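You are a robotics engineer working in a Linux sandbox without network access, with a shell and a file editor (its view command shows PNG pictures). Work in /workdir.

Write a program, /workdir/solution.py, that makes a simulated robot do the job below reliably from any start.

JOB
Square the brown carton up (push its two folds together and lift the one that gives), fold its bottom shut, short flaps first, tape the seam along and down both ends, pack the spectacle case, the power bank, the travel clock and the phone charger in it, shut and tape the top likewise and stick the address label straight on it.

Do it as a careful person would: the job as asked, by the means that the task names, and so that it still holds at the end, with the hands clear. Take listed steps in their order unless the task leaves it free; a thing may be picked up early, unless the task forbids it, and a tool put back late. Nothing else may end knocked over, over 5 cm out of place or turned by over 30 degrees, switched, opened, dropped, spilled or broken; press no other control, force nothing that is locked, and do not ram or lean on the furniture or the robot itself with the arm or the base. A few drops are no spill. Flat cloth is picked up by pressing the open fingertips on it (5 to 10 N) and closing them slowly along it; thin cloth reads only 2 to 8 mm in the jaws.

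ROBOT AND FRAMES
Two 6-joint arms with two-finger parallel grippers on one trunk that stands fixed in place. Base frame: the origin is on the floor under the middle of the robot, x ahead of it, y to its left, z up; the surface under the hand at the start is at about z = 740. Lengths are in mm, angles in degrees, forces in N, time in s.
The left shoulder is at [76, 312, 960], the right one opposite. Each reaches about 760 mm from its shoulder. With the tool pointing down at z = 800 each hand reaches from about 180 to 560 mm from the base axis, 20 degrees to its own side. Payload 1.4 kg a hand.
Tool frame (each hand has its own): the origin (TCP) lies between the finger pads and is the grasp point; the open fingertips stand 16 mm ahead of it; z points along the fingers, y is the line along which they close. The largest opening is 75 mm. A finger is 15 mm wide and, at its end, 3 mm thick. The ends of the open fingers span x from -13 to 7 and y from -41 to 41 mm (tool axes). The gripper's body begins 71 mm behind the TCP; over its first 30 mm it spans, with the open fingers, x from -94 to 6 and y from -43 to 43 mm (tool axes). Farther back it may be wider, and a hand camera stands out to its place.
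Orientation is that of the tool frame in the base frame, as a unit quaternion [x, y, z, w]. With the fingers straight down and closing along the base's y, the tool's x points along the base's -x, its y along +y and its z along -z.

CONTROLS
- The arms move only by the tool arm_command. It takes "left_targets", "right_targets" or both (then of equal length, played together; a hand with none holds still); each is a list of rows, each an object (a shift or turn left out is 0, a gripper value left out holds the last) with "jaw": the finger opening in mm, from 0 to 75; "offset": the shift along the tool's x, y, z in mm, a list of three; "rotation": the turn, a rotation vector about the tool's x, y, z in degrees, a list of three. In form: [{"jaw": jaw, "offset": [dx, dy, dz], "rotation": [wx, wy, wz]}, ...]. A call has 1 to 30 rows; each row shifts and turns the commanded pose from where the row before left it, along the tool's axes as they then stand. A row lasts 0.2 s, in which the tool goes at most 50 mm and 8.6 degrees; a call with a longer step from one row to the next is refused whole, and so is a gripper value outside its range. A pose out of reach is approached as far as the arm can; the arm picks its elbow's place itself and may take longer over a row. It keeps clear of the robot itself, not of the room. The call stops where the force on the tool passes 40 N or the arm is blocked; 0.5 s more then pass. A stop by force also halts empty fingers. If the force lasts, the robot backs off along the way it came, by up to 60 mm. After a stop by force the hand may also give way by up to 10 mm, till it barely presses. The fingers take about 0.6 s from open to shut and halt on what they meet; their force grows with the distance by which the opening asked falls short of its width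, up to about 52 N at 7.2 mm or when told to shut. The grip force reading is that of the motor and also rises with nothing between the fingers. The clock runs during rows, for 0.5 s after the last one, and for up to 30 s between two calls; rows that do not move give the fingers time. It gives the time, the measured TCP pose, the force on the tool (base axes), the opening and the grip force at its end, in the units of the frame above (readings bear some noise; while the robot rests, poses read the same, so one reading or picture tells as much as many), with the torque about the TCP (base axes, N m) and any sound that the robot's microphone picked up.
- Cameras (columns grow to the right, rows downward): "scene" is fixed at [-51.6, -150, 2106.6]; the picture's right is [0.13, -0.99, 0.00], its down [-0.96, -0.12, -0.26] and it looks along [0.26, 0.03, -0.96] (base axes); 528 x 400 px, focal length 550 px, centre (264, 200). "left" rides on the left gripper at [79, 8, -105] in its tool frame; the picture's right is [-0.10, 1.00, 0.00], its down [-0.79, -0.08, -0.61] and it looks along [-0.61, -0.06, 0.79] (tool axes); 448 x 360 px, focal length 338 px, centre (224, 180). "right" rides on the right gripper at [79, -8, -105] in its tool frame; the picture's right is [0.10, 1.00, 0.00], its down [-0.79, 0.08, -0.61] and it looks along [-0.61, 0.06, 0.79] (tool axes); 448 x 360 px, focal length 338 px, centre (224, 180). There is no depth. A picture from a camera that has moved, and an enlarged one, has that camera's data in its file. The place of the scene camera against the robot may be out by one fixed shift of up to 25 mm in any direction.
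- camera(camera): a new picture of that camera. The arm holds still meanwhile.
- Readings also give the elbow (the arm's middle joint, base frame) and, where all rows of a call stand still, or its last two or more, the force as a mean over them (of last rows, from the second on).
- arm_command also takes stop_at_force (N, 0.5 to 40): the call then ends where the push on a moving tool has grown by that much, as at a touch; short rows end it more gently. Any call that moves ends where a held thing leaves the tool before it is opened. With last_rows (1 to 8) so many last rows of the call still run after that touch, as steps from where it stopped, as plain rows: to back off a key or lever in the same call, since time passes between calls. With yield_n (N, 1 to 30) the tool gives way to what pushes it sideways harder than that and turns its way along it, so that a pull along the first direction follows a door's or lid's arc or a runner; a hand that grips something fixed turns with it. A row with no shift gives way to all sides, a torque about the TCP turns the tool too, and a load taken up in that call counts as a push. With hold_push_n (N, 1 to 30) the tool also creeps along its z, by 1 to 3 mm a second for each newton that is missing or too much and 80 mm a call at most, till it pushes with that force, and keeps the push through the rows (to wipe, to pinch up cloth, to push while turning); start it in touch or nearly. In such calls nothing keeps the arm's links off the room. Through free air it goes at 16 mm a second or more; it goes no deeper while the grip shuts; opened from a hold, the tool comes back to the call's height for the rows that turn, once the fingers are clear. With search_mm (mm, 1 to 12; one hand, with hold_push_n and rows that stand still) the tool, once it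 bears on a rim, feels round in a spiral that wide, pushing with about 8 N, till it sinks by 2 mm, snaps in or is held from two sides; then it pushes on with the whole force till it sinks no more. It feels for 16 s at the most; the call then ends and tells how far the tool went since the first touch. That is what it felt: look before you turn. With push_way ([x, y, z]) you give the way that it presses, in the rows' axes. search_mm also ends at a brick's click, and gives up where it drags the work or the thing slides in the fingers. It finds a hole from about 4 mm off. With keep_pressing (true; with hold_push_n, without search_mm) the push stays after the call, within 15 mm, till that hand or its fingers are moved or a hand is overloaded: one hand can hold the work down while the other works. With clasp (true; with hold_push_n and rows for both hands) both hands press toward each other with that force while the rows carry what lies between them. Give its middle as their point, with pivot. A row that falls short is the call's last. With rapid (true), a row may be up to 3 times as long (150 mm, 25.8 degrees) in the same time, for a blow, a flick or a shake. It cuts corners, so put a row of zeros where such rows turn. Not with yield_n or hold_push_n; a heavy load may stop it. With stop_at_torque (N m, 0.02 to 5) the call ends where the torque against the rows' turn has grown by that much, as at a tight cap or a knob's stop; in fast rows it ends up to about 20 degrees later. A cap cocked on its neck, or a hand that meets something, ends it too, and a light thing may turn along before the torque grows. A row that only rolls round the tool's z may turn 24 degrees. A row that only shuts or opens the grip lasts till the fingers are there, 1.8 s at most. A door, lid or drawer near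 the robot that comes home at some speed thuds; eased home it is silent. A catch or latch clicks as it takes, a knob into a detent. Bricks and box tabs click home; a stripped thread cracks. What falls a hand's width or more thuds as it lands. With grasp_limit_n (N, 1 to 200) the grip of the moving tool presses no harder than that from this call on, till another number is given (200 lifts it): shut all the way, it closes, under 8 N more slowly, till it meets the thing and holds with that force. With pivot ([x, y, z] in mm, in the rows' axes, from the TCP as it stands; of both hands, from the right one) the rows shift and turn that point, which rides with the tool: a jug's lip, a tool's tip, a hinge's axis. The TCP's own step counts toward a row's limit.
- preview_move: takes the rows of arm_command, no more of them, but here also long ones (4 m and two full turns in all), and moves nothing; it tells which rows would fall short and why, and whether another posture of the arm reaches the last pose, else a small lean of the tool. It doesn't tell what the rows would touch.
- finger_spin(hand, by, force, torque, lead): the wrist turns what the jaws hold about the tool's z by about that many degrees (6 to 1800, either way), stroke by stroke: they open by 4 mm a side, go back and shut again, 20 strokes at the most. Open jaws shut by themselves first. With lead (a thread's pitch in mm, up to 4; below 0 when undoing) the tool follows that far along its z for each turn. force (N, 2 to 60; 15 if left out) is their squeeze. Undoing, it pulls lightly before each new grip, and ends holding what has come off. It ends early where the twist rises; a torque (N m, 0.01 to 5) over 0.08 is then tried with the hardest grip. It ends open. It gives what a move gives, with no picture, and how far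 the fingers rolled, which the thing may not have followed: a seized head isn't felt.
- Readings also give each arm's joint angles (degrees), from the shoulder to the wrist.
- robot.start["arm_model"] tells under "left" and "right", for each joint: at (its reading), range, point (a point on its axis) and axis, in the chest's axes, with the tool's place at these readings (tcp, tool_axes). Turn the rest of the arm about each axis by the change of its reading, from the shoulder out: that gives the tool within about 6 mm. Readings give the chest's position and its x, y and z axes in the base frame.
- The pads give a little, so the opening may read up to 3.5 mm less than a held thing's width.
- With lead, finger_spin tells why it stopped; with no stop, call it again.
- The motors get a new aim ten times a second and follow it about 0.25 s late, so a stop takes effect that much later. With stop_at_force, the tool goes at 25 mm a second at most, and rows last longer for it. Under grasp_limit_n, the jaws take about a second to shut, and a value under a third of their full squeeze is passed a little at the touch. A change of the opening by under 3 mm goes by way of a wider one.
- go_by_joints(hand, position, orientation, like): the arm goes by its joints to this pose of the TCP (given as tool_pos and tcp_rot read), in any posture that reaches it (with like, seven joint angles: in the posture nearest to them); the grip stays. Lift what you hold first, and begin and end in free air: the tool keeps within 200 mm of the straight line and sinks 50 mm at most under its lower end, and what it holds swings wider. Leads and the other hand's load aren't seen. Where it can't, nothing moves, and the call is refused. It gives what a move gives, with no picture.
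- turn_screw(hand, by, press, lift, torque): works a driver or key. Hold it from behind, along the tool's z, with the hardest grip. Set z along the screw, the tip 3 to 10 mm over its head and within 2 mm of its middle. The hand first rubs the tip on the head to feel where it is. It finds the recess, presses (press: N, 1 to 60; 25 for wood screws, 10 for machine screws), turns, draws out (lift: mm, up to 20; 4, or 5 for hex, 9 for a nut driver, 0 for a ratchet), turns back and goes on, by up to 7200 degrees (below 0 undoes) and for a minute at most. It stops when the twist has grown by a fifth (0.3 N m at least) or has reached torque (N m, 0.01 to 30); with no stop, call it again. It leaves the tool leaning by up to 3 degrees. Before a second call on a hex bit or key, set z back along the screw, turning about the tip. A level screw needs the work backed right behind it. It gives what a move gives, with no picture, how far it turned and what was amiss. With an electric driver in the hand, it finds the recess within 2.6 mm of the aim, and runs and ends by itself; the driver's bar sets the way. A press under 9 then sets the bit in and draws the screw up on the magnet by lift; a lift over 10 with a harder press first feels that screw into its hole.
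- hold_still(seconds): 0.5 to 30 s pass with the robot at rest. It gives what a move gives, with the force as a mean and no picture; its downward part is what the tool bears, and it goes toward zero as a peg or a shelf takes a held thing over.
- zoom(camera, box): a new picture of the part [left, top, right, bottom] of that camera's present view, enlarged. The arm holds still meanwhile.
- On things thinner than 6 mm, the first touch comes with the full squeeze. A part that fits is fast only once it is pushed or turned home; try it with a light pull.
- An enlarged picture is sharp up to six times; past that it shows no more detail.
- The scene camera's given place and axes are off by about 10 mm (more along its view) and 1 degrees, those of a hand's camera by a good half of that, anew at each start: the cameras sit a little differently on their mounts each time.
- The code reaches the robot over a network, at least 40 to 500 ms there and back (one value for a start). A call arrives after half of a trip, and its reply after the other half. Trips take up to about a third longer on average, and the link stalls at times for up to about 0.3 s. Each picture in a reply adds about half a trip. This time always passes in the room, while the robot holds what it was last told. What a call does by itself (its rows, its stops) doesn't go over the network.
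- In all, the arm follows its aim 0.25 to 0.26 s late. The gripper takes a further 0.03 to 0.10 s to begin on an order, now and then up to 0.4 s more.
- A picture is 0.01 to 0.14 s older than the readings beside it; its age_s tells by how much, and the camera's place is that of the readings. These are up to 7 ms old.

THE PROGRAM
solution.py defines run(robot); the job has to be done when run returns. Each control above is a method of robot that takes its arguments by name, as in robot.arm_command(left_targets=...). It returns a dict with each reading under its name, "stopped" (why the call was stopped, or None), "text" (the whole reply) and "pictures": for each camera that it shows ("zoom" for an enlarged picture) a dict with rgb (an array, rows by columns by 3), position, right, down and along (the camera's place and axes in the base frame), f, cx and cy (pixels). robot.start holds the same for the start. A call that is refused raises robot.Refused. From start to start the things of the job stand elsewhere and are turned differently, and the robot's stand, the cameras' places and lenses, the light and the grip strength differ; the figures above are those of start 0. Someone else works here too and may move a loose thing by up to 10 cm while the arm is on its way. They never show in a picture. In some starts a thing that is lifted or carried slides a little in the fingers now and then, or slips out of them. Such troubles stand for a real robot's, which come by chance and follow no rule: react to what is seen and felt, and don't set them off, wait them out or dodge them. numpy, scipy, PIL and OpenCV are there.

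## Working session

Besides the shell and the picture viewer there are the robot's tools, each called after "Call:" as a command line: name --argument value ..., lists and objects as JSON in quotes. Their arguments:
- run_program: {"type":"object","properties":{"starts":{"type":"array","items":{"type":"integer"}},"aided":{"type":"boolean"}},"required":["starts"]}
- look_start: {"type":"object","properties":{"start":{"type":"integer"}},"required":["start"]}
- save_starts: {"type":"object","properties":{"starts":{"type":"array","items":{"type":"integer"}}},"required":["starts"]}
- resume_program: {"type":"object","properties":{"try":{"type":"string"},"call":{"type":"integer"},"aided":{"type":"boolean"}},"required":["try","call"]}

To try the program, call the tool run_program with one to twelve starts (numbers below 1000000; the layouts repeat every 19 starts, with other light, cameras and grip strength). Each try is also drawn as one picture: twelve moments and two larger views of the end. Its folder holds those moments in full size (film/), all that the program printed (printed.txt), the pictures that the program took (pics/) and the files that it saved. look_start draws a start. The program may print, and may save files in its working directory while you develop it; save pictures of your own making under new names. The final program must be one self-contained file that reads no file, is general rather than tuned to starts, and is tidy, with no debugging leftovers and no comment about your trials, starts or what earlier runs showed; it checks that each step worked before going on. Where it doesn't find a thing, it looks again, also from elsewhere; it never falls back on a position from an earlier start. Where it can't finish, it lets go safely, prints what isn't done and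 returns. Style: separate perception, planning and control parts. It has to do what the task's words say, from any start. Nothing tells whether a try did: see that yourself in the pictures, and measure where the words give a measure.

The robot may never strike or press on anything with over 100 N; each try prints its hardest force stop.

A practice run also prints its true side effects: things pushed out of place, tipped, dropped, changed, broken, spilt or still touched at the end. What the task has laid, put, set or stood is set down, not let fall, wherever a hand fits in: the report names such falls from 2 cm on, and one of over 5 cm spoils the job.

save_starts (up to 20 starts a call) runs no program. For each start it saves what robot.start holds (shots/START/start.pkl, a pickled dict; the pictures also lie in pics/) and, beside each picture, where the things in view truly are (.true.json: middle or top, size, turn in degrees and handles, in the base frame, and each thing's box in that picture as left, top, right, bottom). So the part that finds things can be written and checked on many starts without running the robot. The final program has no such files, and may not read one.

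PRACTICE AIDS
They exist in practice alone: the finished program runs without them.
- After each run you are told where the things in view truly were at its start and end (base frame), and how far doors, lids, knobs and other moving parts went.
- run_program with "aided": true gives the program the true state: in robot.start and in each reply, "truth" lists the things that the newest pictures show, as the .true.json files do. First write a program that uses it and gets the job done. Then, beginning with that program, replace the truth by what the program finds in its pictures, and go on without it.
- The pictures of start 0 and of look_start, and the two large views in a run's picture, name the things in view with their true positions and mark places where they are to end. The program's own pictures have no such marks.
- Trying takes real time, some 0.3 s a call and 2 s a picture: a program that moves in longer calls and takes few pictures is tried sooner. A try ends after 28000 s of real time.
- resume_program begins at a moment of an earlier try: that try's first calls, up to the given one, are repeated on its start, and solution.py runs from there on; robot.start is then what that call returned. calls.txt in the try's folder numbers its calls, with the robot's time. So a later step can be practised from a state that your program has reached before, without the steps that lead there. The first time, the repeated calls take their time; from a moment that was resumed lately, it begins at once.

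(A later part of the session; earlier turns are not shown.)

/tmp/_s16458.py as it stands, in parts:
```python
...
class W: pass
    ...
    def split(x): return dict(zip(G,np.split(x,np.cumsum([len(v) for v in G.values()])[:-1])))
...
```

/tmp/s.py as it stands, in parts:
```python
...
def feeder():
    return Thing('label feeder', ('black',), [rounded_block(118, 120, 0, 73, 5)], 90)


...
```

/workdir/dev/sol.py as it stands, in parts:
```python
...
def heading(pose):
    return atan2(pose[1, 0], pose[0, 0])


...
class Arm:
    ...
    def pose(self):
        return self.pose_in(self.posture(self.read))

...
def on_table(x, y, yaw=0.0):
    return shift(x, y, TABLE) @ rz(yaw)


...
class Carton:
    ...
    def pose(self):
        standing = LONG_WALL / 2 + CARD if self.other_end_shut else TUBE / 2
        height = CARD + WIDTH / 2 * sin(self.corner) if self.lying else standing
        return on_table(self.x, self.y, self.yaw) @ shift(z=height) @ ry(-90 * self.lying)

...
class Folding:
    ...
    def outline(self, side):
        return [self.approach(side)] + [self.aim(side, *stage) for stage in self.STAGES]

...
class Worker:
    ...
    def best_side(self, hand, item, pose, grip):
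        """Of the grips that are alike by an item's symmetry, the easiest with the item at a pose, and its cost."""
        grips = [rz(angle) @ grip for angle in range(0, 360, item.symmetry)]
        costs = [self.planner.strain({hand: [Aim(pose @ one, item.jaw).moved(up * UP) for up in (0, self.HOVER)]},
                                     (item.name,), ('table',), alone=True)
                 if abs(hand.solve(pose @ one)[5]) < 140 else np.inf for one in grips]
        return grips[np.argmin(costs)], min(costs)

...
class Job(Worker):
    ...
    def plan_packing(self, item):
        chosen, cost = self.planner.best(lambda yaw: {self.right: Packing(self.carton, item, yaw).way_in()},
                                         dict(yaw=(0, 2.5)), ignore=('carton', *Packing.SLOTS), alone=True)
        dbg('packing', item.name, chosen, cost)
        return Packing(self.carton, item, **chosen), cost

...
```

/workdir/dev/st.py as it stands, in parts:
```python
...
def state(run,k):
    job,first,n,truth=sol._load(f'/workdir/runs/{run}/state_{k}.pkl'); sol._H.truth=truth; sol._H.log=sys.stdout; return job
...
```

```bash
cd /workdir && cat src/40_views.py | sed -n 60,171p; cat dev/harness.py | head -120
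```

```text
                cv2.fillConvexPoly(mask, cv2.convexHull(np.round(self.pixels(corners)).astype(np.int32)), 1)
        return mask > 0

    def _robot_mask(self, arm, other):
        solids = [place(arm.pose, [(x, sign * (arm.width / 2 + out * (8 - 0.3 * z)), z)
                                   for x, z in FINGER_OUTLINE for out in (0, 1)]) for sign in (-1, 1)]
        solids.append(Box(arm.pose @ shift(-44, 0, -69), vec(50, 48, 11)).corners())
        ball = unit(np.vstack([CUBE, np.eye(3), -np.eye(3)]))
        solids += [centre + 1.25 * radius * ball for centre, radius in zip(*other.spheres(other.joints))]
        pixels = np.indices(self.rgb.shape[1::-1]).T[2::4, 2::4]
        on_deck = DECK.distance(self.at_height(pixels, DECK.pose[2, 3] + DECK.half[2])) < 1
        return grown(self.covered(solids) | on_deck.repeat(4, axis=0).repeat(4, axis=1), 5)


def matched_features(views):
    """Features seen in two views: the numbers of the views and the bearings in each."""
    sift = cv2.SIFT_create(700, contrastThreshold=0.015, enable_precise_upscale=True)
    found = {}
    for number, view in enumerate(views):
        free = (~grown(view.hidden, 18)).astype(np.uint8)
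        keys, codes = sift.detectAndCompute(cv2.cvtColor(view.rgb, cv2.COLOR_RGB2GRAY), free)
        if len(keys) >= 15:
            found[number] = view.bearings([key.pt for key in keys]), np.sqrt(codes / codes.sum(1, keepdims=True))
    matches = [np.zeros((0, 8))]
    for i, j in combinations(found, 2):
        unlike = 1 - found[i][1] @ found[j][1].T
        best_two = np.partition(unlike, 1, axis=1)
        distinct = best_two[:, 0] < 0.56 * best_two[:, 1]
        a, b = found[i][0][distinct], found[j][0][unlike.argmin(axis=1)[distinct]]
        if len(np.unique(b, axis=0)) < 15:
            continue
        _, fitting = cv2.findEssentialMat(a[:, :2] / a[:, 2:], b[:, :2] / b[:, 2:], np.eye(3), cv2.RANSAC,
                                          0.995, 1.2 / views[i].focal, 200)
        if fitting is not None and fitting.sum() >= 15:
            matches.append(np.column_stack([np.full((len(a), 2), (i, j)), a, b])[fitting[:, 0] > 0])
    matches = np.vstack(matches)
    return matches[:, 0].astype(int), matches[:, 1].astype(int), matches[:, 2:5], matches[:, 5:]


def sight_lines(views, matches):
    """For each match: the first camera's place, the way to the second, and the two rays."""
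    i, j, a, b = matches
    poses = np.array([view.pose for view in views])
    return (poses[i, :3, 3], poses[j, :3, 3] - poses[i, :3, 3],
            np.einsum('nij,nj->ni', poses[i, :3, :3], a), np.einsum('nij,nj->ni', poses[j, :3, :3], b))


def misses(views, matches):
    """By how many pixels the two rays of each match pass one another."""
    _, between, u, v = sight_lines(views, matches)
    across_u, across_v = np.cross(between, u), np.cross(between, v)
    spread = np.sqrt((across_u ** 2 + across_v ** 2).sum(axis=1) + 1e-6)
    return views[0].focal * (across_u * v).sum(axis=1) / spread


def feature_points(views, matches, tolerance):
    """The places of the features whose rays meet within so many pixels and at a useful angle."""
    origin, between, u, v = sight_lines(views, matches)
    across = np.cross(u, v)
    size = (across ** 2).sum(axis=1) + 1e-9
    reach = (np.cross(between, v) * across).sum(axis=1) / size
    good = (size > 0.06) & (reach > 100) & (reach < 1000) & (np.abs(misses(views, matches)) < tolerance)
    return (origin + u * reach[:, None])[good]


class Calibration:
    """Finds each arm's joint offsets, camera mount and base shift from features seen in many postures."""

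    SPREAD = vec(0.4, 0.5, 0.5, 2, 2, 2, 4, 4, 7, 0.5, 0.5, 0.5, 3, 3, 3)

    def __init__(self, arms):
        self.arms = arms
        # The readings are taken as about right with the tool straight down in the middle of its range.
        self.middles = [joints_for(arm.side, shift(400, 200 * arm.side, 800) @ DOWN) for arm in arms]
        self.sags = [sag(arm.side, middle) for arm, middle in zip(arms, self.middles)]

    def _misses(self, values, views, matches):
        for arm, own, middle, sagged in zip(self.arms, values.reshape(len(self.arms), -1), self.middles, self.sags):
            arm.offsets, arm.mount_error = own[:6], shift(*own[6:9]) @ spin(own[9:12])
            read, true = link_frames(arm.side, [middle, middle + own[:6] + sagged])[-1][:, :3, 3]
            arm.base = shift(*(own[12:] + read - true))
        for view in views:
            view.locate()
        return misses(views, matches)

    def fit(self, views, matches):
        """Sets the arms and the views to the best values; returns the median miss in pixels."""
        spread = np.tile(self.SPREAD, len(self.arms))
        best = robust_fit(lambda values: (self._misses(values, views, matches), 0.4), 0 * spread, spread,
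                          (25, 10, 4, 2, 1, 0.7, 0.7, 0.7))
        dbg('values', best)
        return np.median(np.abs(self._misses(best, views, matches)))


def find_leaflet(points, tolerance, rng):
    """The printed board that stands behind the work, as a box through the feature points on it."""
    points = points[(points[:, 2] > TABLE + 20) & (points[:, 2] < TABLE + 400) & (points[:, 0] > 300)]
    if np.sum(points[:, 2] > TABLE + 95) < 100:
        return None
    design = np.column_stack([np.ones(len(points)), points[:, 1:]])
    trials = [np.linalg.lstsq(design[rows], points[rows, 0], rcond=None)[0]
              for rows in rng.integers(len(points), size=(200, 3))]
    on = max((np.abs(design @ plane - points[:, 0]) < tolerance for plane in trials), key=np.sum)
    plane = np.linalg.lstsq(design[on], points[on, 0], rcond=None)[0]
    pose = facing(points[on].mean(axis=0), vec(-1, *plane[1:]), (0, 0, 1))
    low, high = np.percentile(place(inv(pose), points[on & (points[:, 2] > TABLE + 95)]), (0.2, 99.8), axis=0)
    low[0] = (TABLE - pose[2, 3]) / pose[2, 0]
    to_right = -np.sign(pose[1, 1])
    left_end = min(to_right * low[1], to_right * high[1]) - 45      # the right end is too far out for both cameras
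    return Box(pose @ shift((low[0] + high[0]) / 2, to_right * (left_end + 240)), vec((high[0] - low[0]) / 2 + 15, 240, 2))



# ---- development harness (not part of the final file) ----
import os, pickle, time, sys, traceback, hashlib, json, io
np.set_printoptions(precision=1, suppress=True, linewidth=200)
cv2.setNumThreads(1)
CFG = __CFG__
class _H: n = 0; truth = {}; log = None; last = None; t0 = time.time(); k = 0
def _f(a): return '%.1f' % a if isinstance(a, (float, np.floating)) else '{' + ' '.join(f'{k}={_f(v)}' for k, v in a.items()) + '}' if isinstance(a, dict) else str(a)
def leads(tracks, batch, reply):
    m = re.search(r'in row (\d+)', reply['stopped'] or ''); row = batch[int(m[1]) - 1 if m else -1]; o = []
    for h in tracks:
        d = apart(h.tool(row[h][0]), h.tool(h.read))
        if d[0] > 95 or m: o += ['lead', h.name[0], '%.0f/%.0f' % d, np.round(row[h][0] - h.read).astype(int)]
    return o
def dbg(*a, echo=False):
    if not a: return
    print('#', _H.n, *map(_f, a), file=_H.log, flush=True)
    if echo: print('<%d>' % _H.n, end=' ')
class _P(pickle.Pickler):
    def persistent_id(s, o):
        if isinstance(o, _Spy): return '@robot'
        if callable(o) and 'patch.<locals>' in getattr(o, '__qualname__', ''): return '@robot'
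        if isinstance(o, type) and globals().get(o.__name__) is o and o.__module__ == __name__: return o.__name__
class _U(pickle.Unpickler):
    def persistent_load(s, k): return getattr(_H, 'spy', None) if k == '@robot' else globals()[k]
def _dump(o, f):
    with open(f, 'wb') as g: _P(g).dump(o)
def _load(f): return _U(open(f, 'rb')).load()
def keep(name, data):
    _H.k += 1; _dump((data, _H.truth), f'k_{_H.n:04d}_{name}.pkl')
def _key(r): return hashlib.md5(repr([round(r['clock'], 0) * 0, r['left_joint angles'], r['right_joint angles']]).encode()).hexdigest()[:12]
def T(name): return _H.truth.get(name)
def tr(*names):
    o = []
    for k, t in _H.truth.items():
        if 'now' in t and abs(t['now']) > 2.5 and not names: o.append(''.join(w[0] for w in k.split()) + ':%.0f' % t['now'] + '?' * (t['n'] < _H.n))
        if k in names or (k == 'brown carton' and not names): o.append('%s %d,%d,%d y%d t%d' % (k[-6:], *t['centre'], t['yaw'], t['tilt']) + '?' * (t['n'] < _H.n))
    return ' '.join(sorted(o))
def vs_truth(th, pose):
    t = T(th.name) or T('red ' + th.name)
    if pose is None: return 'none'
    p = place(pose, (-141.5, 51, 0) if 'gun' in th.name else (0, 0, 0))[:2]; o = '%.0f,%.0f/%.0f' % (*p, heading(pose))
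    return o + (' err %.1f,%.1f/%.1f' % (*(p - t['centre'][:2]), wrap(heading(pose) - t['yaw'] - 90 * ('gun' not in th.name), th.symmetry)) if t else '')
def carton_vs_truth(c):
    o = '%.0f,%.0f/%.1f c%.1f f%s' % (c.x, c.y, c.yaw, c.corner, np.round(c.flaps).astype(int)); t = T('brown carton')
    if not t: return o
    e = min((c.wall(k)[0][:3, 3] - t['centre'] for k in (0, 1)), key=norm)
    return o + ' err %s | %s' % (e, tr())
class _Spy:
    def __init__(s, r): s._r = r; s.start = r.start; s.Refused = r.Refused; s._see(r.start)
    def _see(s, r):
        for t in r.get('truth') or []: _H.truth[t['name'].replace('brown carton ', '')] = dict(t, n=_H.n)
        if 'left_tool_pos' in r: _H.last = r
    def __getattr__(s, name):
        def call(**kw):
            try: r = getattr(s._r, name)(**kw)
            except s.Refused as e: dbg('REFUSED', name, e); raise
            _H.n += 1; s._see(r)
            ex = ' | '.join(l for l in r['text'].split('\n') if not l.startswith(('left_', 'right_', 'chest', 'clock', 'left joints', 'right joints', 'stops so far')))
            if name not in ('camera', 'zoom', 'preview_move'): print(_H.n, name[:3], ' '.join(f"{h[0]}{np.round(r[h+'_tool_pos']).astype(int).tolist()} w{r[h+'_width']:.0f}".replace(', ', ',') for h in ('left', 'right') if h + '_targets' in kw or kw.get('hand') == h), tr(), '!! ' + ex if ex else '', file=_H.log, flush=True)
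            return r
        return call
def run(robot):
    _H.log = open('log.txt', 'w'); _H.spy = spy = _Spy(robot); first = 0
    if robot.start['clock'] > 0:
        f = CFG.get('state') or f'/workdir/states/{_key(robot.start)}.pkl'
        job, first, _H.n, _H.truth = _load(f); spy._see(robot.start); job.driver._take(robot.start); first = CFG.get('first', first)
    else: job = Job(spy)
    if 'patch' in globals(): patch(job)
    for k, (name, step) in list(enumerate(job.steps()))[first:CFG.get('stop')]:
        dbg('STEP', k, name)
        try: job.attempt(step, CFG.get('tries', 6))
        except Exception as e:
            dbg(traceback.format_exc()); print('FAIL', k, name, _H.n, repr(e)[:200]); break
        job.driver.wait(0.5)
        _dump((job, k + 1, _H.n, _H.truth), f'/workdir/states/{_key(_H.last)}.pkl'); _dump((job, k + 1, _H.n, _H.truth), f'state_{k + 1}.pkl')
        print(f'{k + 1}@{_H.n}', end=' '); dbg('DONE', k, 'clock', _H.last['clock'], 'real', time.time() - _H.t0, 'cpu', time.process_time())
    print('real', round(time.time() - _H.t0), 'cpu', round(time.process_time()))
def explain(P, paths, ignore=(), touching=(), alone=False):
    o = []; J = {}; W = {}
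    for arm, aims in paths.items():
        J[arm] = q = arm.solve(np.array([a.pose for a in aims])); W[arm] = w = max(arm.width if a.jaw is None else a.jaw for a in aims)
        l = q + arm.effort_for(q, [a.force for a in aims], aims[0].at) / STIFFNESS
        for tag, z in (('', q), ('*', l)):
            m = np.minimum(z - arm.offsets - JOINT_RANGE[0], JOINT_RANGE[1] - z + arm.offsets); i, j = np.unravel_index(m.argmin(), m.shape)
            if m.min() < 5 and (not tag or np.abs(l - q)[i].max() > 1): o.append(f'{arm.name[0]}{i}{tag}J{j + 1}={z[i, j]:.0f}')
        for n in P.obstacles:
            if n in ignore or not P.obstacles[n]: continue
            g = P.room_gap(arm, l if n == 'robot' else q, w, set(P.obstacles) - {n}, touching)
            if g.min() < 7:
                c, r = arm.spheres(q[g.argmin()], w); s = np.abs(np.min([b.distance(c) - r for b in P.obstacles[n]], 0) - g.min()).argmin()
                o.append(f'{arm.name[0]}{g.argmin()}s{s}:{n[-7:]}={g.min():.0f}')
    if not alone:
        a = next(iter(paths)); b = P.other(a); g = P.arm_gap(a, J[a], W[a], J.get(b), W.get(b))
        if g.min() < 8: o.append(f'arms{g.argmin()}={g.min():.0f}')
    C = {a: a.commands_for(J[a], a.effort_for(J[a], [m.force for m in paths[a]], paths[a][0].at)) for a in paths}
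    for a in paths:
        c, r = a.spheres(C[a], W[a], as_read=True)
        for k, b in enumerate(ROBOT_BODY):
            g = b.distance(c[..., :-3, :]) - r[:-3]; i, j = np.unravel_index(g.argmin(), g.shape)
            if g.min() < 16: o.append(f'G{k}{a.name[0]}{i}s{j - len(r)}={g.min():.0f}')
    if len(C) == 2:
        g = sphere_gaps(*[x for a in C for x in a.spheres(C[a], W[a], as_read=True)])
        if g.min() < 12: o.append(f'Garms{g.argmin()}={g.min():.0f}')
    return ' '.join(o)
class _C(float): pass
_best = Planner.best
def _best2(P, paths_for, settings, penalty=None, **k):
    ch, c = _best(P, paths_for, settings, penalty, **k); c = _C(c); c.why = explain(P, paths_for(**ch), **k) + (' pen%.1f' % penalty(**ch) if penalty else ''); return ch, c
Planner.best = _best2
_f0 = _f
def _f(a): return '%.1f %s' % (a, a.why) if isinstance(a, _C) else _f0(a)
def snap(job, name):
    job.driver.wait(0.5); _dump((job, 0, _H.n, _H.truth), f'/workdir/states/{name}.pkl'); print(name, '@', _H.n)
def zoom_at(job, camera, point, half, name):
    p = job.driver.robot.camera(camera=camera)['pictures'][camera]; d = np.array(point) - p['position']; z = d @ p['along']
    u, v, h = p['cx'] + p['f'] * (d @ p['right']) / z, p['cy'] + p['f'] * (d @ p['down']) / z, p['f'] * half / z
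    H, W = np.shape(p['rgb'])[:2]; box = [int(max(u - h, 0)), int(max(v - .8 * h, 0)), int(min(u + h, W)), int(min(v + .8 * h, H))]
    cv2.imwrite(f'z_{name}.png', np.array(job.driver.robot.zoom(camera=camera, box=box)['pictures']['zoom']['rgb'], np.uint8)[..., ::-1])
_route = Planner.route
```

```bash
cd /workdir && cat > dev/hoverstat.py <<'EOF'
import re,glob,sys,numpy as np
rows=[]
for f in sorted(glob.glob('runs/10[5-8]_*/log.txt')+glob.glob('runs/11[0-9]_*/log.txt')):
    last=None
    for l in open(f):
        m=re.match(r'(\d+) arm ([lr])\[(-?\d+),(-?\d+),(\d+)\] w(\d+)( [lr]\[)?',l)
        if m: last=m
        m=re.match(r'# (\d+) spot (.*?) ([\d.]+) (-?\d+),(-?\d+)/(-?\d+) err (-?[\d.]+),(-?[\d.]+)/(-?[\d.]+)',l)
        if m and last and not last[7] and int(last[5])<850 and int(m[1])-int(last[1])==1:
            kind='hover' if int(last[5])>785 else 'down'
            rows.append((f.split('/')[1],int(m[1]),kind,last[2],m[2],float(m[3]),int(m[4]),int(m[5]),float(m[7]),float(m[8]),float(m[9])))
for kind in ('hover','down'):
  for h in 'lr':
    for nm in sorted({r[4] for r in rows}):
        R=np.array([r[5:] for r in rows if r[2]==kind and r[3]==h and r[4]==nm])
        if len(R): print(kind,h,nm[:9],len(R),'med',np.median(R[:,3:5],0),'p90',np.percentile(np.hypot(R[:,3],R[:,4]),[50,90,100]).round(0))
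for r in rows:
    if np.hypot(r[8],r[9])>15 and r[2]=='hover': print(*r)
EOF
python3 dev/hoverstat.py; grep -h 'values' -A2 runs/110_start136/log.txt | head -6
```

```text
hover l phone cha 56 med [-5.65 -5.05] p90 [ 9. 16. 18.]
hover l power ban 84 med [-3. -1.] p90 [ 4. 10. 12.]
hover l spectacle 77 med [ 0.2 -3.6] p90 [ 6. 34. 44.]
hover l travel cl 69 med [-2.6 -0.1] p90 [ 5.  8. 13.]
hover r phone cha 39 med [-9.6 -0.9] p90 [11. 14. 19.]
hover r power ban 43 med [-2.2  0.6] p90 [ 5.  8. 10.]
hover r spectacle 64 med [-6.45 -0.9 ] p90 [  8. 883. 920.]
hover r tape gun 196 med [-2.95  0.9 ] p90 [  5.  10. 113.]
hover r travel cl 41 med [-3.6  0. ] p90 [ 5.  9. 11.]
down l phone cha 51 med [-3.4 -4.8] p90 [10. 17. 40.]
down l power ban 79 med [-2.7 -1.5] p90 [ 5. 10. 14.]
down l spectacle 57 med [-1.3 -1.1] p90 [ 5. 12. 24.]
down l travel cl 67 med [-2.3 -0.4] p90 [ 4.  8. 12.]
down r phone cha 37 med [-10.3  -0.4] p90 [11. 14. 18.]
down r power ban 41 med [-1.6  1.2] p90 [4. 8. 9.]
down r spectacle 43 med [-4.6  1.2] p90 [  6.  12. 905.]
down r tape gun 186 med [-2.6  1.1] p90 [ 4.  9. 16.]
down r travel cl 40 med [-3.75  0.05] p90 [ 5. 10. 12.]
105_start17 223 hover r tape gun 1.0 449 -661 -16.7 -1.2 -1.4
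105_start17 232 hover r tape gun 0.9 449 -662 -16.6 -1.9 -1.5
105_start17 251 hover r tape gun 0.9 453 -652 -15.0 -3.3 -2.0
105_start17 257 hover r tape gun 0.7 439 -645 -28.5 4.1 -1.8
105_start17 275 hover r tape gun 1.0 457 -659 -18.0 -0.8 -0.5
105_start2 434 hover l phone charger 1.1 390 219 -10.1 -12.8 0.8
105_start2 450 hover r phone charger 1.2 325 65 -17.5 -7.2 0.1
106_start22 509 hover l phone charger 0.8 451 186 2.2 -16.4 -0.6
107_start38 550 hover l phone charger 1.1 508 235 -15.4 4.9 1.7
107_start39 410 hover l spectacle case 1.1 389 183 5.4 -14.7 1.0
107_start39 565 hover l phone charger 1.0 512 122 12.5 -12.9 -0.1
107_start39 590 hover l phone charger 0.8 513 128 14.7 -8.6 90.0
107_start39 622 hover l phone charger 0.8 517 122 14.2 -8.0 -89.9
110_start108 508 hover l phone charger 1.0 488 171 -15.3 9.1 0.0
110_start117 375 hover r spectacle case 0.7 388 118 19.1 -26.0 3.2
110_start117 404 hover l spectacle case 0.5 398 116 29.3 -32.9 5.1
110_start117 423 hover l spectacle case 0.5 388 140 15.9 -13.4 10.3
110_start117 445 hover l spectacle case 0.6 407 128 28.2 -28.1 3.2
110_start117 509 hover r spectacle case 0.5 301 -764 -122.7 -911.3 3.2
110_start117 552 hover r spectacle case 0.6 347 -743 -76.6 -890.4 3.2
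110_start117 559 hover r spectacle case 0.5 319 -730 -105.2 -876.6 3.5
110_start117 575 hover r spectacle case 0.5 346 -712 -78.4 -859.4 3.2
110_start117 587 hover r spectacle case 0.5 350 -712 -74.1 -859.5 3.5
110_start117 599 hover r spectacle case 0.5 293 -742 -131.3 -888.7 18.4
110_start117 605 hover r spectacle case 0.5 345 -711 -78.9 -857.8 2.8
110_start117 618 hover r spectacle case 0.5 302 -750 -121.6 -897.4 3.1
110_start117 624 hover r spectacle case 0.5 353 -736 -71.1 -883.4 2.8
110_start117 642 hover r spectacle case 0.5 351 -719 -72.8 -866.3 3.2
110_start117 654 hover r spectacle case 0.5 346 -714 -78.0 -860.7 3.1
110_start117 668 hover r spectacle case 0.5 347 -714 -76.9 -860.8 3.1
110_start117 738 hover r spectacle case 0.5 357 -742 -67.0 -889.0 4.2
110_start117 806 hover r spectacle case 0.4 328 -730 -95.7 -877.0 37.7
110_start118 455 hover r phone charger 1.2 327 72 -15.8 0.2 0.3
110_start118 628 hover r tape gun 1.0 475 -619 -15.7 0.0 -1.4
110_start127 145 hover r tape gun 0.2 548 -591 85.7 73.8 -1.9
110_start127 591 hover l phone charger 1.0 489 168 -13.8 6.1 0.0
110_start136 361 hover r spectacle case 1.2 366 90 -15.5 -17.9 0.7
110_start136 388 hover r spectacle case 1.2 354 80 -15.1 -17.5 -0.2
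110_start136 395 hover l spectacle case 1.1 377 84 7.8 -13.3 -0.3
110_start136 432 hover r spectacle case 0.8 368 103 -19.6 -3.5 0.2
110_start136 462 hover l spectacle case 0.9 377 98 16.5 -27.4 85.6
110_start136 468 hover l spectacle case 0.8 375 91 14.2 -34.1 -88.1
110_start136 474 hover l spectacle case 0.9 375 95 14.0 -30.4 -88.1
110_start136 500 hover l spectacle case 0.9 375 98 10.2 -28.4 3.2
110_start136 518 hover l spectacle case 0.8 374 92 10.7 -33.0 2.5
110_start136 542 hover l spectacle case 0.8 375 92 11.4 -32.9 85.1
110_start136 548 hover l spectacle case 0.9 373 96 9.3 -29.3 86.8
110_start136 564 hover l spectacle case 0.8 375 91 10.1 -33.5 34.6
110_start136 576 hover l spectacle case 0.9 379 95 14.3 -29.9 28.4
110_start136 582 hover l spectacle case 0.9 384 97 18.6 -28.2 34.7
110_start136 601 hover l spectacle case 0.8 386 97 11.2 -32.9 -3.5
110_start136 614 hover l spectacle case 0.9 393 106 17.5 -24.3 -2.7
110_start136 631 hover l spectacle case 0.9 386 100 10.5 -30.0 28.6
110_start136 647 hover l spectacle case 0.9 387 100 10.2 -30.2 -81.5
# 49 values [ -0.1  -0.2   1.   -1.7  -0.8   0.1  -4.4  -0.9 -13.6  -0.5  -0.2   0.    5.3  -2.7   4.5   0.   -0.2   0.7   1.4   1.7  -4.1   2.7   3.2  -1.3  -0.4  -0.7  -0.9   4.    1.    4.9]
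# 49 cal 5883 0.33 [ 685.  -256.7  880.7] [166.2 240.    2. ] [-9.3  0.4  3.6] {name=carton leaflet centre=[705.0, -270.0, 883.0] size=[420.0, 145.0, 287.0] yaw=-92.0 tilt=0 foot_top_z=[740.0, 1027.0] n=49}
50 hol  bw:178 carton 485,-263,742 y-89 t0 
--
# 78 values [ -0.   -0.2   0.9  -1.6  -0.8   0.1  -3.9  -1.1 -12.6  -0.5  -0.2   0.    5.5  -2.1   3.6   0.1  -0.1   0.7   1.4   1.6  -4.1   2.5   3.1  -1.3  -0.4  -0.7  -0.9   3.7   0.3   4.6]
# 78 table [[ 320. -830.]] [[700. 350.]]
```

```bash
cd /workdir && sed -n 1,125p src/50_planning.py; grep -n "def item_grip" -A75 src/55_movements.py
```

```text
# ======================================================================================================
# PLANNING
# ======================================================================================================

def sphere_gaps(centres, radii, other_centres, other_radii):
    """The smallest gap between two sets of spheres, for each posture."""
    squares = ((centres ** 2).sum(axis=-1)[..., :, None] + (other_centres ** 2).sum(axis=-1)[..., None, :]
               - 2 * centres @ np.swapaxes(other_centres, -1, -2))
    return (np.sqrt(np.maximum(squares, 0)) - radii[:, None] - other_radii).min(axis=(-1, -2))


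def wall_at(y):
    """An obstacle for all that may stand farther out to one side."""
    return [Box(shift(0, y + 200 * np.sign(y), 1000), vec(1500, 200, 900))]


def between(start, end):
    return np.linspace(start, end, int(norm(end - start) / 3) + 2)


def road_map(ends, postures, free):
    """The shortest way from one end to the other by some of the postures. Links are tested as they are needed."""
    nodes = np.vstack([ends, postures[free(postures)]]) if len(postures) else ends
    lengths, tested = cdist(nodes, nodes) ** 1.1 + 15, set()
    for _ in range(1 + 2 * len(postures)):
        _, before = dijkstra(lengths, indices=1, return_predecessors=True)
        if before[0] < 0:
            break
        way = [0]
        while way[-1] != 1:
            way.append(before[way[-1]])
        for a, b in zip(way, way[1:]):
            if (a, b) not in tested and not free(between(nodes[a], nodes[b])).all():
                lengths[a, b] = lengths[b, a] = 0
                break
            tested.add((a, b))
        else:
            return list(nodes[way[1:]])
    return []


def two_trees(ends, postures, free):
    """A way through narrow places: from each end, free ways grow towards the postures till two of them meet."""
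    def grow(ways, target):
        way = ways[cdist([target], [way[-1] for way in ways]).argmin()]
        line = between(way[-1], target)[1:]
        count = np.r_[free(line), False].argmin()
        if count < min(len(line), 3):
            return way
        ways.append(way + [target if count == len(line) else line[int(0.7 * count) - 1]])
        return ways[-1]

    trees = [[ends[0]]], [[ends[1]]]
    for number, posture in enumerate(postures):
        one = grow(trees[number % 2], posture)
        other = grow(trees[1 - number % 2], one[-1])
        if np.allclose(one[-1], other[-1]):
            rest = other + one[::-1] if number % 2 else one + other[::-1]
            way = rest[:1]
            while len(rest) > 1:
                rest = rest[max(n for n in range(1, len(rest)) if n == 1 or free(between(rest[0], rest[n])).all()):]
                way.append(rest[0])
            return way[1:]
    return []


class Planner:
    """Knows what stands in the room, rates postures and finds ways between them."""

    FINGERTIPS = 4      # the first spheres of a hand
    # The searches for a way, each with its number of postures, their spread and the gap to keep.
    SEARCHES = ((road_map, 0, 0, 22), (road_map, 60, 20, 22), *[(road_map, 120, 35, 15)] * 2, (two_trees, 400, 35, 15),
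                (road_map, 200, 25, 8), (two_trees, 600, 30, 8), (two_trees, 1200, 40, 4))

    def __init__(self, arms, rng):
        self.arms, self.rng = arms, rng
        self.table = None
        self.obstacles = {'robot': ROBOT_BODY, 'table': [Box(shift(600, 0, TABLE - 100), vec(600, 1500, 100))],
                          'left side': wall_at(560), 'right side': wall_at(-690)}

    def other(self, arm):
        return self.arms[arm is self.arms[0]]

    def room_gap(self, arm, joints, jaw=None, ignore=(), touching=()):
        """Gap to the obstacles and to the arm itself. The fingertips and the load may meet those `touching`."""
        centres, radii = arm.spheres(joints, jaw)
        upper = len(radii) - len(UPPER_ARM_SPHERES)
        hand = upper - len(FOREARM_SPHERES) - len(WRIST_SPHERES)
        gap = sphere_gaps(centres[..., :hand, :], radii[:hand], centres[..., upper:, :], radii[upper:]) - 10
        moving = np.arange(upper + 4)
        passive = np.r_[self.FINGERTIPS:hand - len(arm.load.spheres), hand:upper + 4]
        for name, boxes in self.obstacles.items():
            if name not in ignore:
                which = passive if name in touching else moving
                for box in boxes:
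                    gap = np.minimum(gap, (box.distance(centres[..., which, :]) - radii[which]).min(axis=-1))
        return gap

    def arm_gap(self, arm, joints, jaw=None, other_joints=None, other_jaw=None):
        other = self.other(arm)
        theirs = other.spheres(other.joints if other_joints is None else other_joints, other_jaw)
        return sphere_gaps(*arm.spheres(joints, jaw), *theirs) - 4

    def gap(self, arm, joints, jaw=None):
        return np.minimum(self.room_gap(arm, joints, jaw), self.arm_gap(arm, joints, jaw))

    def over_table(self, arm, joints):
        """How far inside the table's edge a load would land if it slipped out of the hand, for each posture."""
        if arm.load.thing is None:
            return np.full(len(joints), np.inf)
        return np.array([self.table.room([point]) for point in arm.tool(joints)[:, :3, 3]])

    def guard_gap(self, commands, jaws):
        """The gap that the robot's own guard sees round the commanded arms, to its body and to one another."""
        spheres = [arm.spheres(own, jaws.get(arm), as_read=True) for arm, own in commands.items()]
        gaps = [(box.distance(centres[..., :-3, :]) - radii[:-3]).min() - 6 * (box is DECK)
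                for centres, radii in spheres[:len(jaws)] for box in ROBOT_BODY]
        return min(gaps + [sphere_gaps(*one, *other).min() for one, other in combinations(spheres, 2)])

    def strain(self, paths, ignore=(), touching=(), alone=False):
        """A cost for following aims, given for one arm or for both: 0 with room to spare all round."""
        cost, joints, commands, jaws = 0.0, {}, {}, {}
        for arm, aims in paths.items():
            joints[arm] = arm.solve(np.array([aim.pose for aim in aims]))
            jaws[arm] = max(arm.width if aim.jaw is None else aim.jaw for aim in aims)
16:def item_grip(item, quarters, tilt=0.0, roll=0.0, offset=0.0):
17-    """The tool's pose in an item's frame for a grip across it, with the fingertips just clear of the table."""
18-    return rz(90 * quarters) @ shift(offset, 0, 21.5 + item.size[2] / 10 + 0.45 * abs(roll)) @ rx(roll) @ ry(tilt) @ DOWN
19-
20-
21-def pushing_out(item, heading, lean, tilt, turned):
22-    """The shut fingertips' way down behind an item and on with it, leaning over it to keep clear of the deck."""
23-    frame = on_table(*item.pose[:2, 3], heading)
24-    box, = item.boxes()
25-    behind = next(x for x in range(0, -120, -1) if box.distance(place(frame, [(x, y, 10) for y in (-15, 15)])).min() > 10)
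26-    behind -= 15 * sin(lean)
27-    return [tip_aim(frame, (behind + x, 0, z), ry(lean) @ rz(turned) @ ry(tilt) @ DOWN, 0)
28-            for x, z in ((40, 70), (8, 35), (0, 7), (70, 7), (60, 9), (70, 70))]
29-
30-
31-class Squaring:
32-    """The left fingertips stop the carton's left fold while the right ones lift the other and carry it over.
33-
34-    As it begins to open, both slide it away from the robot by `slide`, or its flaps would catch under the deck.
35-    """
36-
37-    FOLD = (LENGTH + WIDTH) / 2
38-    ANGLES, FORCES = (0, 5, 12, 19, 28, 40, 60, 75, 90), (15, 15, 15, 14, 11, 8, 4, 3, 3)
39-
40-    def __init__(self, carton, slide, x, left_tilt, left_late_tilt, left_lean, right_tilt, right_lean):
41-        self.carton, self.slide, self.x = carton, slide, x
42-        self.first_angle = carton.corner if carton.corner > 7 else 0.0
43-        self.frame = on_table(carton.x, carton.y, carton.yaw) @ shift(x)
44-        self.left_tilts, self.left_lean = (left_tilt, left_late_tilt), left_lean
45-        self.right_attitude = rx(right_tilt) @ ry(right_lean) @ DOWN
46-        self.left_fold = (LENGTH + WIDTH * cos(self.first_angle)) / 2
47-
48-    def slid(self, angle):
49-        return np.interp(angle - self.first_angle, (4, 12), (0, self.slide))
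50-
51-    def left(self, out=0.0, up=0.0, force=(0, 0, 0), angle=0.0):
52-        late = np.interp(angle, (35, 60), (0, 1))
53-        attitude = rx(-np.interp(late, (0, 1), self.left_tilts)) @ ry(self.left_lean) @ DOWN
54-        return tip_aim(self.frame, (self.slid(angle), self.left_fold + out, up + 2 * late), attitude, 0, force)
55-
56-    def right(self, out=0.0, up=0.0, force=(0, 0, 0), angle=0.0):
57-        point = (self.slid(angle), self.left_fold - LENGTH - WIDTH * cos(angle) - out, WIDTH * sin(angle) + up)
58-        return tip_aim(self.frame, point, self.right_attitude, 0, force)
59-
60-    def push(self, angle):
61-        """The force along the line from the right fold to the left one. With less, the whole carton would rise."""
62-        return np.interp(angle, self.ANGLES, self.FORCES) * unit(vec(0, LENGTH + WIDTH * cos(angle), -WIDTH * sin(angle)))
63-
64-    def stages(self):
65-        return [self.first_angle] + [angle for angle in self.ANGLES if angle > self.first_angle + 3]
66-
67-    def opened_to(self, corner):
68-        x, y, _ = place(self.frame, (self.slide - self.x, self.left_fold - 5 - (LENGTH + WIDTH * cos(corner)) / 2, 0))
69-        return replace(self.carton, x=x, y=y, corner=corner)
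70-
71-
72-class Tumble:
73-    """Both hands clasp the carton's end walls, turn it over by an angle, away from the robot, and set it down."""
74-
75-    JAW, CLASP, SPAN = 62.0, 7.0, LENGTH + 14
76-    TILTS = {1: 57.0, -1: 53.0}         # any steeper, and the hands' bodies would meet the walls
77-    SETTINGS = dict(middle=(-20, 20), skew=(0, 12), short_by=(0, 9), x=(0, 12), z=(0, 12), turning_x=(0, 25))
78-
79-    def __init__(self, before, after, angle, middle, skew, short_by, x, z, turning_x):
80-        self.before, self.after, self.angle, self.turning_x = before, after, angle, turning_x
81-        self.sweep = max(angle - abs(short_by), 0)      # the carton tips the rest of the way as it is set down
82-        self.first = {side: middle + side * skew - self.sweep / 2 for side in self.TILTS}
83-        self.spot = x, z
84-        self.corners = place(inv(shift(*before.pose[:3, 3]) @ rz(before.yaw)), np.vstack(before.solids()))
85-        self.edge = self.corners[place(ry(45), self.corners)[:, 2].argmin()]
86-
87-    def frame(self, station):
88-        """The level frame in the carton's middle, placed as if the carton rolled home over its lower edge."""
89-        x, y, yaw, angle, lift = station
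90-        ahead = (place(ry(self.angle), self.edge) - place(ry(max(angle, self.angle - 30)), self.edge))[0]
91-        return on_table(x, y, yaw) @ shift(ahead * (angle > 0), 0, lift - place(ry(angle), self.corners)[:, 2].min())
```

```bash
cd /workdir && sed -n 1,169p src/30_things.py | grep -nE "^[A-Z]|class |def goods" -A1 | head -70; cat dev/py; grep -n "def shortfall" -A4 src/10_geometry.py
```

```text
15:class Thing:
16-    """A rigid thing on the table. Its frame is on the table top, with x along its length."""
--
52:def goods():
53-    """The things to pack, in the order in which they go in."""
--
60:class Feeder(Thing):
61-    """The label feeder, known by the white label that lies on it. Its frame is under the middle of the label."""
--
81:class Gun(Thing):
82-    """The tape gun, which lies on its side. Its frame is under the roller, with x from the handle to the roller."""
--
109:LENGTH, WIDTH, CARD = 220.0, 150.0, 3.4         # inside the carton, and the thickness of its card
110:LONG_WALL, SHORT_WALL, FLAP, TUBE = 101.0, 93.0, 75.0, 252.0
111:NEAR, FAR, LEFT, RIGHT = range(4)
112:UPRIGHT, AJAR, SHUT = (0, 0, 0, 0), (55, 55, 88, 88), (90, 90, 90, 90)      # the flaps' angles
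113-
--
116:class Carton:
117-    """The carton. Its frame is in the middle of its walls, with y along it and z towards the end being worked on."""
#!/bin/bash
# py < script : runs a script with the development helpers
cd /workdir; (echo "import sys; sys.path.insert(0,'/workdir/dev'); from st import *"; cat) > /tmp/_s$$.py; python3 /tmp/_s$$.py "$@"
```

```bash
cd /workdir && sed -n 125,175p src/50_planning.py; grep -n "^class Packing" -A45 src/55_movements.py; sed -n 15,58p src/30_things.py; grep -rn "def shortfall" -A3 src/; grep -n "^class TableTop" -A38 src/45_finding.py
```

```text
            jaws[arm] = max(arm.width if aim.jaw is None else aim.jaw for aim in aims)
            effort = arm.effort_for(joints[arm], [aim.force for aim in aims], aims[0].at)
            commands[arm] = arm.commands_for(joints[arm], effort)
            margin = min(arm.margin(joints[arm]).min(), arm.margin(commands[arm] + arm.offsets).min() + 2)
            gap = self.room_gap(arm, joints[arm], jaws[arm], ignore, touching).min()
            cost += max(8 - margin, 0) ** 2 / 8 + 10 * max(3 - margin, 0) + shortfall(gap, 12)
        if not alone:
            arm = next(iter(paths))
            other = self.other(arm)
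            commands.setdefault(other, other.command)
            cost += shortfall(self.arm_gap(arm, joints[arm], jaws[arm], joints.get(other), jaws.get(other)).min(), 16)
        gap = self.guard_gap(commands, jaws)
        return cost + shortfall(gap, 16) + 3 * max(8 - gap, 0)

    def best(self, paths_for, settings, penalty=None, **allowances):
        """Chooses the settings of a movement, each given as name: (usual value, spread), for the least strain."""
        usual, spread = np.array(list(settings.values()), float).T

        def chosen(away):
            return dict(zip(settings, usual + away * spread))

        def cost(away):
            return ((away ** 2 + away ** 4).sum() + (penalty(**chosen(away)) if penalty else 0)
                    + self.strain(paths_for(**chosen(away)), **allowances))

        def search():
            away, least = descend(cost, 0 * usual, 1, 20 * len(usual) + 20, self.rng, enough=0.3)
            return away if least < 0.5 else minimize(cost, away, method='BFGS', options=dict(maxiter=14, eps=0.01)).x

        away = search()
        if cost(away) > 8:
            away = min(away, search(), search(), key=cost)
        return chosen(away), cost(away)

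    def look_postures(self, arm, targets, eye, spread, border=None):
        """Free postures whose hand camera is near an eye point and looks at some points, with a cost for each.

        With a border (a value of y) the arm keeps to its side of that instead of minding the other arm.
        """
        eyes = eye + spread * self.rng.normal(size=(1500, 3))
        towards = targets.mean(axis=0) - eyes
        cameras = facing(eyes, towards, self.rng.normal(size=eyes.shape)) @ rx(self.rng.uniform(-17, -6, len(eyes)))
        joints = arm.solve(cameras @ inv(arm.camera))
        good = np.flatnonzero((arm.margin(joints) > 5) & reads_well(joints) & (norm(towards, axis=1) > 200))[:150]
        centres, radii = arm.spheres(joints[good], OPEN)
        aside = (self.arm_gap(arm, joints[good], OPEN) if border is None
                 else (arm.side * (centres[..., 1] - border) - radii).min(axis=-1))
        good = good[(aside > 20) & (self.room_gap(arm, joints[good], OPEN) > 28)]
        local = (targets - eyes[good, None]) @ cameras[good, :3, :3]
        out, down = np.abs(local[..., 0] / local[..., 2]), local[..., 1] / local[..., 2]
        past_fingers = (down < np.maximum(out - 0.5, -0.2)) | (out < 0.2) & (down < 0.33)
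320:class Packing:
321-    """The right hand's way into the open carton with an item. The slots are clear of the short flaps' swing."""
322-
323-    FLOOR = 2 * CARD + 0.6
324-    SLOTS = {'spectacle case': Slot((27, 0, 0), 7, roll=10), 'power bank': Slot((-19, -43, 0), -28, -6),
325-             'travel clock': Slot((-19, 41, 0), 15, 12), 'phone charger': Slot((-18, -4, 24), 3)}
326-
327-    def __init__(self, carton, item, yaw):
328-        slot = self.SLOTS[item.name]
329-        self.grip, self.yaw = item_grip(item, 0, slot.tilt, 0, slot.offset), yaw
330-        self.frame = on_table(carton.x, carton.y, carton.yaw) @ shift(z=self.FLOOR)
331-        self.pose = self.frame @ shift(*slot.place) @ rz(yaw - 90)
332-        self.held = self.pose @ shift(z=0.4 * item.size[1] * sin(slot.roll)) @ rx(slot.roll)
333-        self.inward = along(self.frame, -14 * np.sign(slot.place[0]), 8 - slot.tilt)
334-        self.heights = vec(LONG_WALL + FLAP + 18, 75, 48) - slot.place[2]
335-
336-    def aim(self, up, off_the_walls=False):
337-        return Aim(self.held @ self.grip, at=(0, 0, 0)).moved(up * UP + off_the_walls * self.inward)
338-
339-    def way_in(self):
340-        return [self.aim(up, off) for up, off in zip(self.heights, (True, True, False))]
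341-
342-    def making_room(self):
343-        """The shut fingers' way to slide the spectacle case up to the far wall, where the open hand does not fit."""
344-        return [tip_aim(self.frame, (x, -3, z), ry(-7) @ rz(self.yaw - 90) @ DOWN, 0)
345-                for x, z in ((10, 56), (-14, 52), (-14, 17), (20, 17), (8, 20), (8, 70))]
346-
347-
348-class Labelling:
349-    """The left hand takes the label by its free edge and lays it, drooping end first, beside the seam."""
350-
351-    SETTINGS = dict(pitch=(27, 3), skew=(0, 12), roll=(0, 6), y=(0, 15))
352-
353-    def __init__(self, feeder, flip, pitch, skew, roll, y):
354-        self.edge = feeder.pose @ shift(-Feeder.LABEL[0] / 2, 0, Feeder.LABEL[2])
355-        self.attitude, self.roll, self.y = ry(pitch) @ rz(skew) @ ry(90) @ rz(90 * flip), roll, y
356-
357-    def target(self, carton):
358-        return carton.top @ shift(-28, self.y) @ rz(-90)
359-
360-    def to_feeder(self):
361-        return [Aim(self.edge @ shift(x, 0, z) @ self.attitude @ rz(self.roll), 40) for x, z in ((-55, 22), (-1, 7))]
362-
363-    def from_feeder(self):
364-        return [Aim(self.edge @ shift(x, 0, z) @ self.attitude @ rz(self.roll)) for x, z in ((-22, 13), (-75, 25), (-95, 95))]
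365-
class Thing:
    """A rigid thing on the table. Its frame is on the table top, with x along its length."""

    WEIGHT, MASS_CENTRE = 1.0, (0, 0, 0)
    SET_IN = ()         # the colours that must be seen round it
    SIDES = (1, -1)     # of the arms that may take it

    def __init__(self, name, colours, parts, symmetry=180):
        self.name, self.colours, self.parts, self.symmetry = name, colours, parts, symmetry
        self.pose = None
        self.low, self.high = np.vstack(parts).min(axis=0), np.vstack(parts).max(axis=0)
        self.size = self.high - self.low
        self.width = self.size[1]                   # where it is gripped
        self.jaw = min(self.width + 20, OPEN)       # the opening for that

    def spheres(self):
        radius = self.size[2] / 2
        x, y = self.size[:2] / 2 - radius
        return np.array([(a, b, radius, radius) for a in np.linspace(-x, x, int(x / 15) + 2) for b in (-y, y)])

    def load(self, grip):
        spheres = self.spheres()
        return Load(np.column_stack([place(inv(grip), spheres[:, :3]), spheres[:, 3]]), self.WEIGHT,
                    tuple(place(inv(grip), self.MASS_CENTRE)), self, grip)

    def solids(self, pose=None):
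        return [place(self.pose if pose is None else pose, part) for part in self.parts]

    def boxes(self, pose=None):
        return [Box((self.pose if pose is None else pose) @ shift(*(part.min(axis=0) + part.max(axis=0)) / 2),
                    np.ptp(part, axis=0) / 2) for part in self.parts]


def on_table(x, y, yaw=0.0):
    return shift(x, y, TABLE) @ rz(yaw)


def goods():
    """The things to pack, in the order in which they go in."""
    return [Thing('spectacle case', ('wine',), [rounded_block(135, 52, 0, 34, 18, 7)]),
            Thing('power bank', ('blue',), [rounded_block(92, 52, 0, 23, 6, 2)]),
            Thing('travel clock', ('green',), [rounded_block(54, 54, 0, 26, 8, 2)], 90),
            Thing('phone charger', ('white', 'grey'), [rounded_block(48, 42, 0, 28, 5, 2)])]

src/55_movements.py:11:def shortfall(value, wanted):
src/55_movements.py-12-    """A cost for a clearance in mm that is less than wanted."""
src/55_movements.py-13-    return max(wanted - value, 0) ** 2 / 12
src/55_movements.py-14-
269:class TableTop:
270-    """Where the table top is, as a convex outline round the places at which it was seen."""
271-
272-    def __init__(self, views, back):
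273-        grid = table_grid()
274-        votes = sum((sampled(view.coloured(('table',)).astype(np.float32), view.pixels(grid)) - 0.6)
275-                    * view.shows(grid) for view in views)
276-        seen = grown(~grown(votes <= 0, 3), 3) & (grid[..., 0] < back)
277-        self.outline = cv2.convexHull(grid[seen][:, :2].astype(np.float32))
278-        self.back = back
279-
280-    def room(self, points):
281-        """How far the outermost of some points is inside the table's edge."""
282-        return min(cv2.pointPolygonTest(self.outline, (float(x), float(y)), True) for x, y, *_ in points)
283-
284-    def may_hold(self, spot):
285-        return self.room([(min(spot[0], self.back - 100), spot[1])]) > -25 and spot[0] < self.back + 150
286-
287-
```

View /workdir/runs/110_start136/film/05.png

```text
The path /workdir/runs/110_start136/film/05.png does not exist. Please provide a valid path.
```

```bash
cd /workdir && ls runs/110_start136 | head -5; ls runs/110_start136/film | head -3; dev/py <<'EOF'
job=state('110_start136',11)
job=job[0] if isinstance(job,tuple) else job
S=sol
print(job.carton.x,job.carton.y,[ (i.name,i.pose[:2,3].round(),round(S.heading(i.pose))) for i in job.items], job.feeder.pose[:2,3], job.table.outline[:,0])
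item=job.items[0]
way,_=job.plan_packing(item)
for x in (340,355,370,385):
  for y in (50,65,80,95,110):
    o=[]
    for yaw in (-120,-105,-90,-75,-60,-45,-20,0,20,45):
        p=S.on_table(x,y,yaw)
        o.append('%5.1f'%min(job.best_side(job.right,item,p,way.grip)[1],999))
    print(x,y,*o)
EOF
```

```text
calls.txt
film
film.png
k_0078_spot.pkl
k_0078_survey.pkl
00_0s.png
01_38s.png
02_90s.png
427.9377676838088 -119.91100872136623 [('spectacle case', array([390., 190.]), -90), ('power bank', array([581., 190.]), 82), ('travel clock', array([478., 102.]), -89), ('phone charger', array([478., 190.]), 90)] [687.7  40.5] [[ 700.  320.]
 [ 670.  330.]
 [ 560.  350.]
 [ 490.  350.]
 [ 340.  310.]
 [ 330.  300.]
 [ 320.  280.]
 [ 320. -790.]
 [ 330. -810.]
 [ 350. -830.]
 [ 540. -830.]
 [ 700. -790.]]
# 0 packing spectacle case {yaw=1.9} 3.4 r0J6=110
340 50   0.0  17.5  92.9  64.4  97.5  68.2   0.0  31.4  10.1   0.0
340 65   0.0  16.3  90.2 116.9  62.8  15.5   0.0   1.6   0.0   0.0
340 80   0.0   7.1  44.7  42.1  12.9   0.0   0.0   0.0   0.0   0.0
340 95   0.0   0.0   9.0   4.7   0.0   0.0   0.0   0.0   0.0   0.0
340 110 209.9 194.1   4.1   0.0   0.0   0.0   0.0   0.0   0.9 204.1
355 50  10.4  72.4  80.2  64.3  92.9  64.3   0.0  28.9   8.6   0.0
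355 65   8.6  70.0 115.6 111.8  59.1  13.7   0.0   1.1   0.0   0.0
355 80   1.1  33.2  61.5  39.1  11.3   0.0   0.0   0.0   0.0   0.0
355 95 144.1  29.0  12.4   3.7   0.0   0.0   0.0   0.0   0.0 115.8
355 110 270.4 251.0 210.8   2.1   0.0   0.0   0.0   0.0 210.6 266.4
370 50  57.0 101.7  44.4  68.2  88.4  60.6   4.0  26.4   7.3   7.8
370 65  49.6 116.7 120.7 106.9  55.5  12.0   0.0   0.7   0.0   2.5
370 80  33.1  60.8  57.9  36.2   9.8   0.0   0.0   0.0   0.0  21.5
370 95 245.2 234.4 122.8   2.9   0.0   0.0   0.0   0.0 196.0 244.7
370 110 337.9 315.8 269.1 182.5   0.0   0.0   0.0  28.8 279.0 336.0
385 50 122.0  45.1  47.6  72.1  84.1  57.0  11.3  24.1   6.1  50.6
385 65 104.1 121.8 126.0 102.1  52.1  10.4   0.0   0.3   0.0  26.3
385 80 264.6 257.6  57.0  33.4   8.4   0.0   0.0   0.0 187.4 232.4
385 95 326.4 306.7 249.3  90.7   0.0   0.0   0.0  59.8 266.5 316.2
385 110 415.4 396.4 336.4 164.0  16.8   0.0   0.0  47.4 355.5 413.7
```

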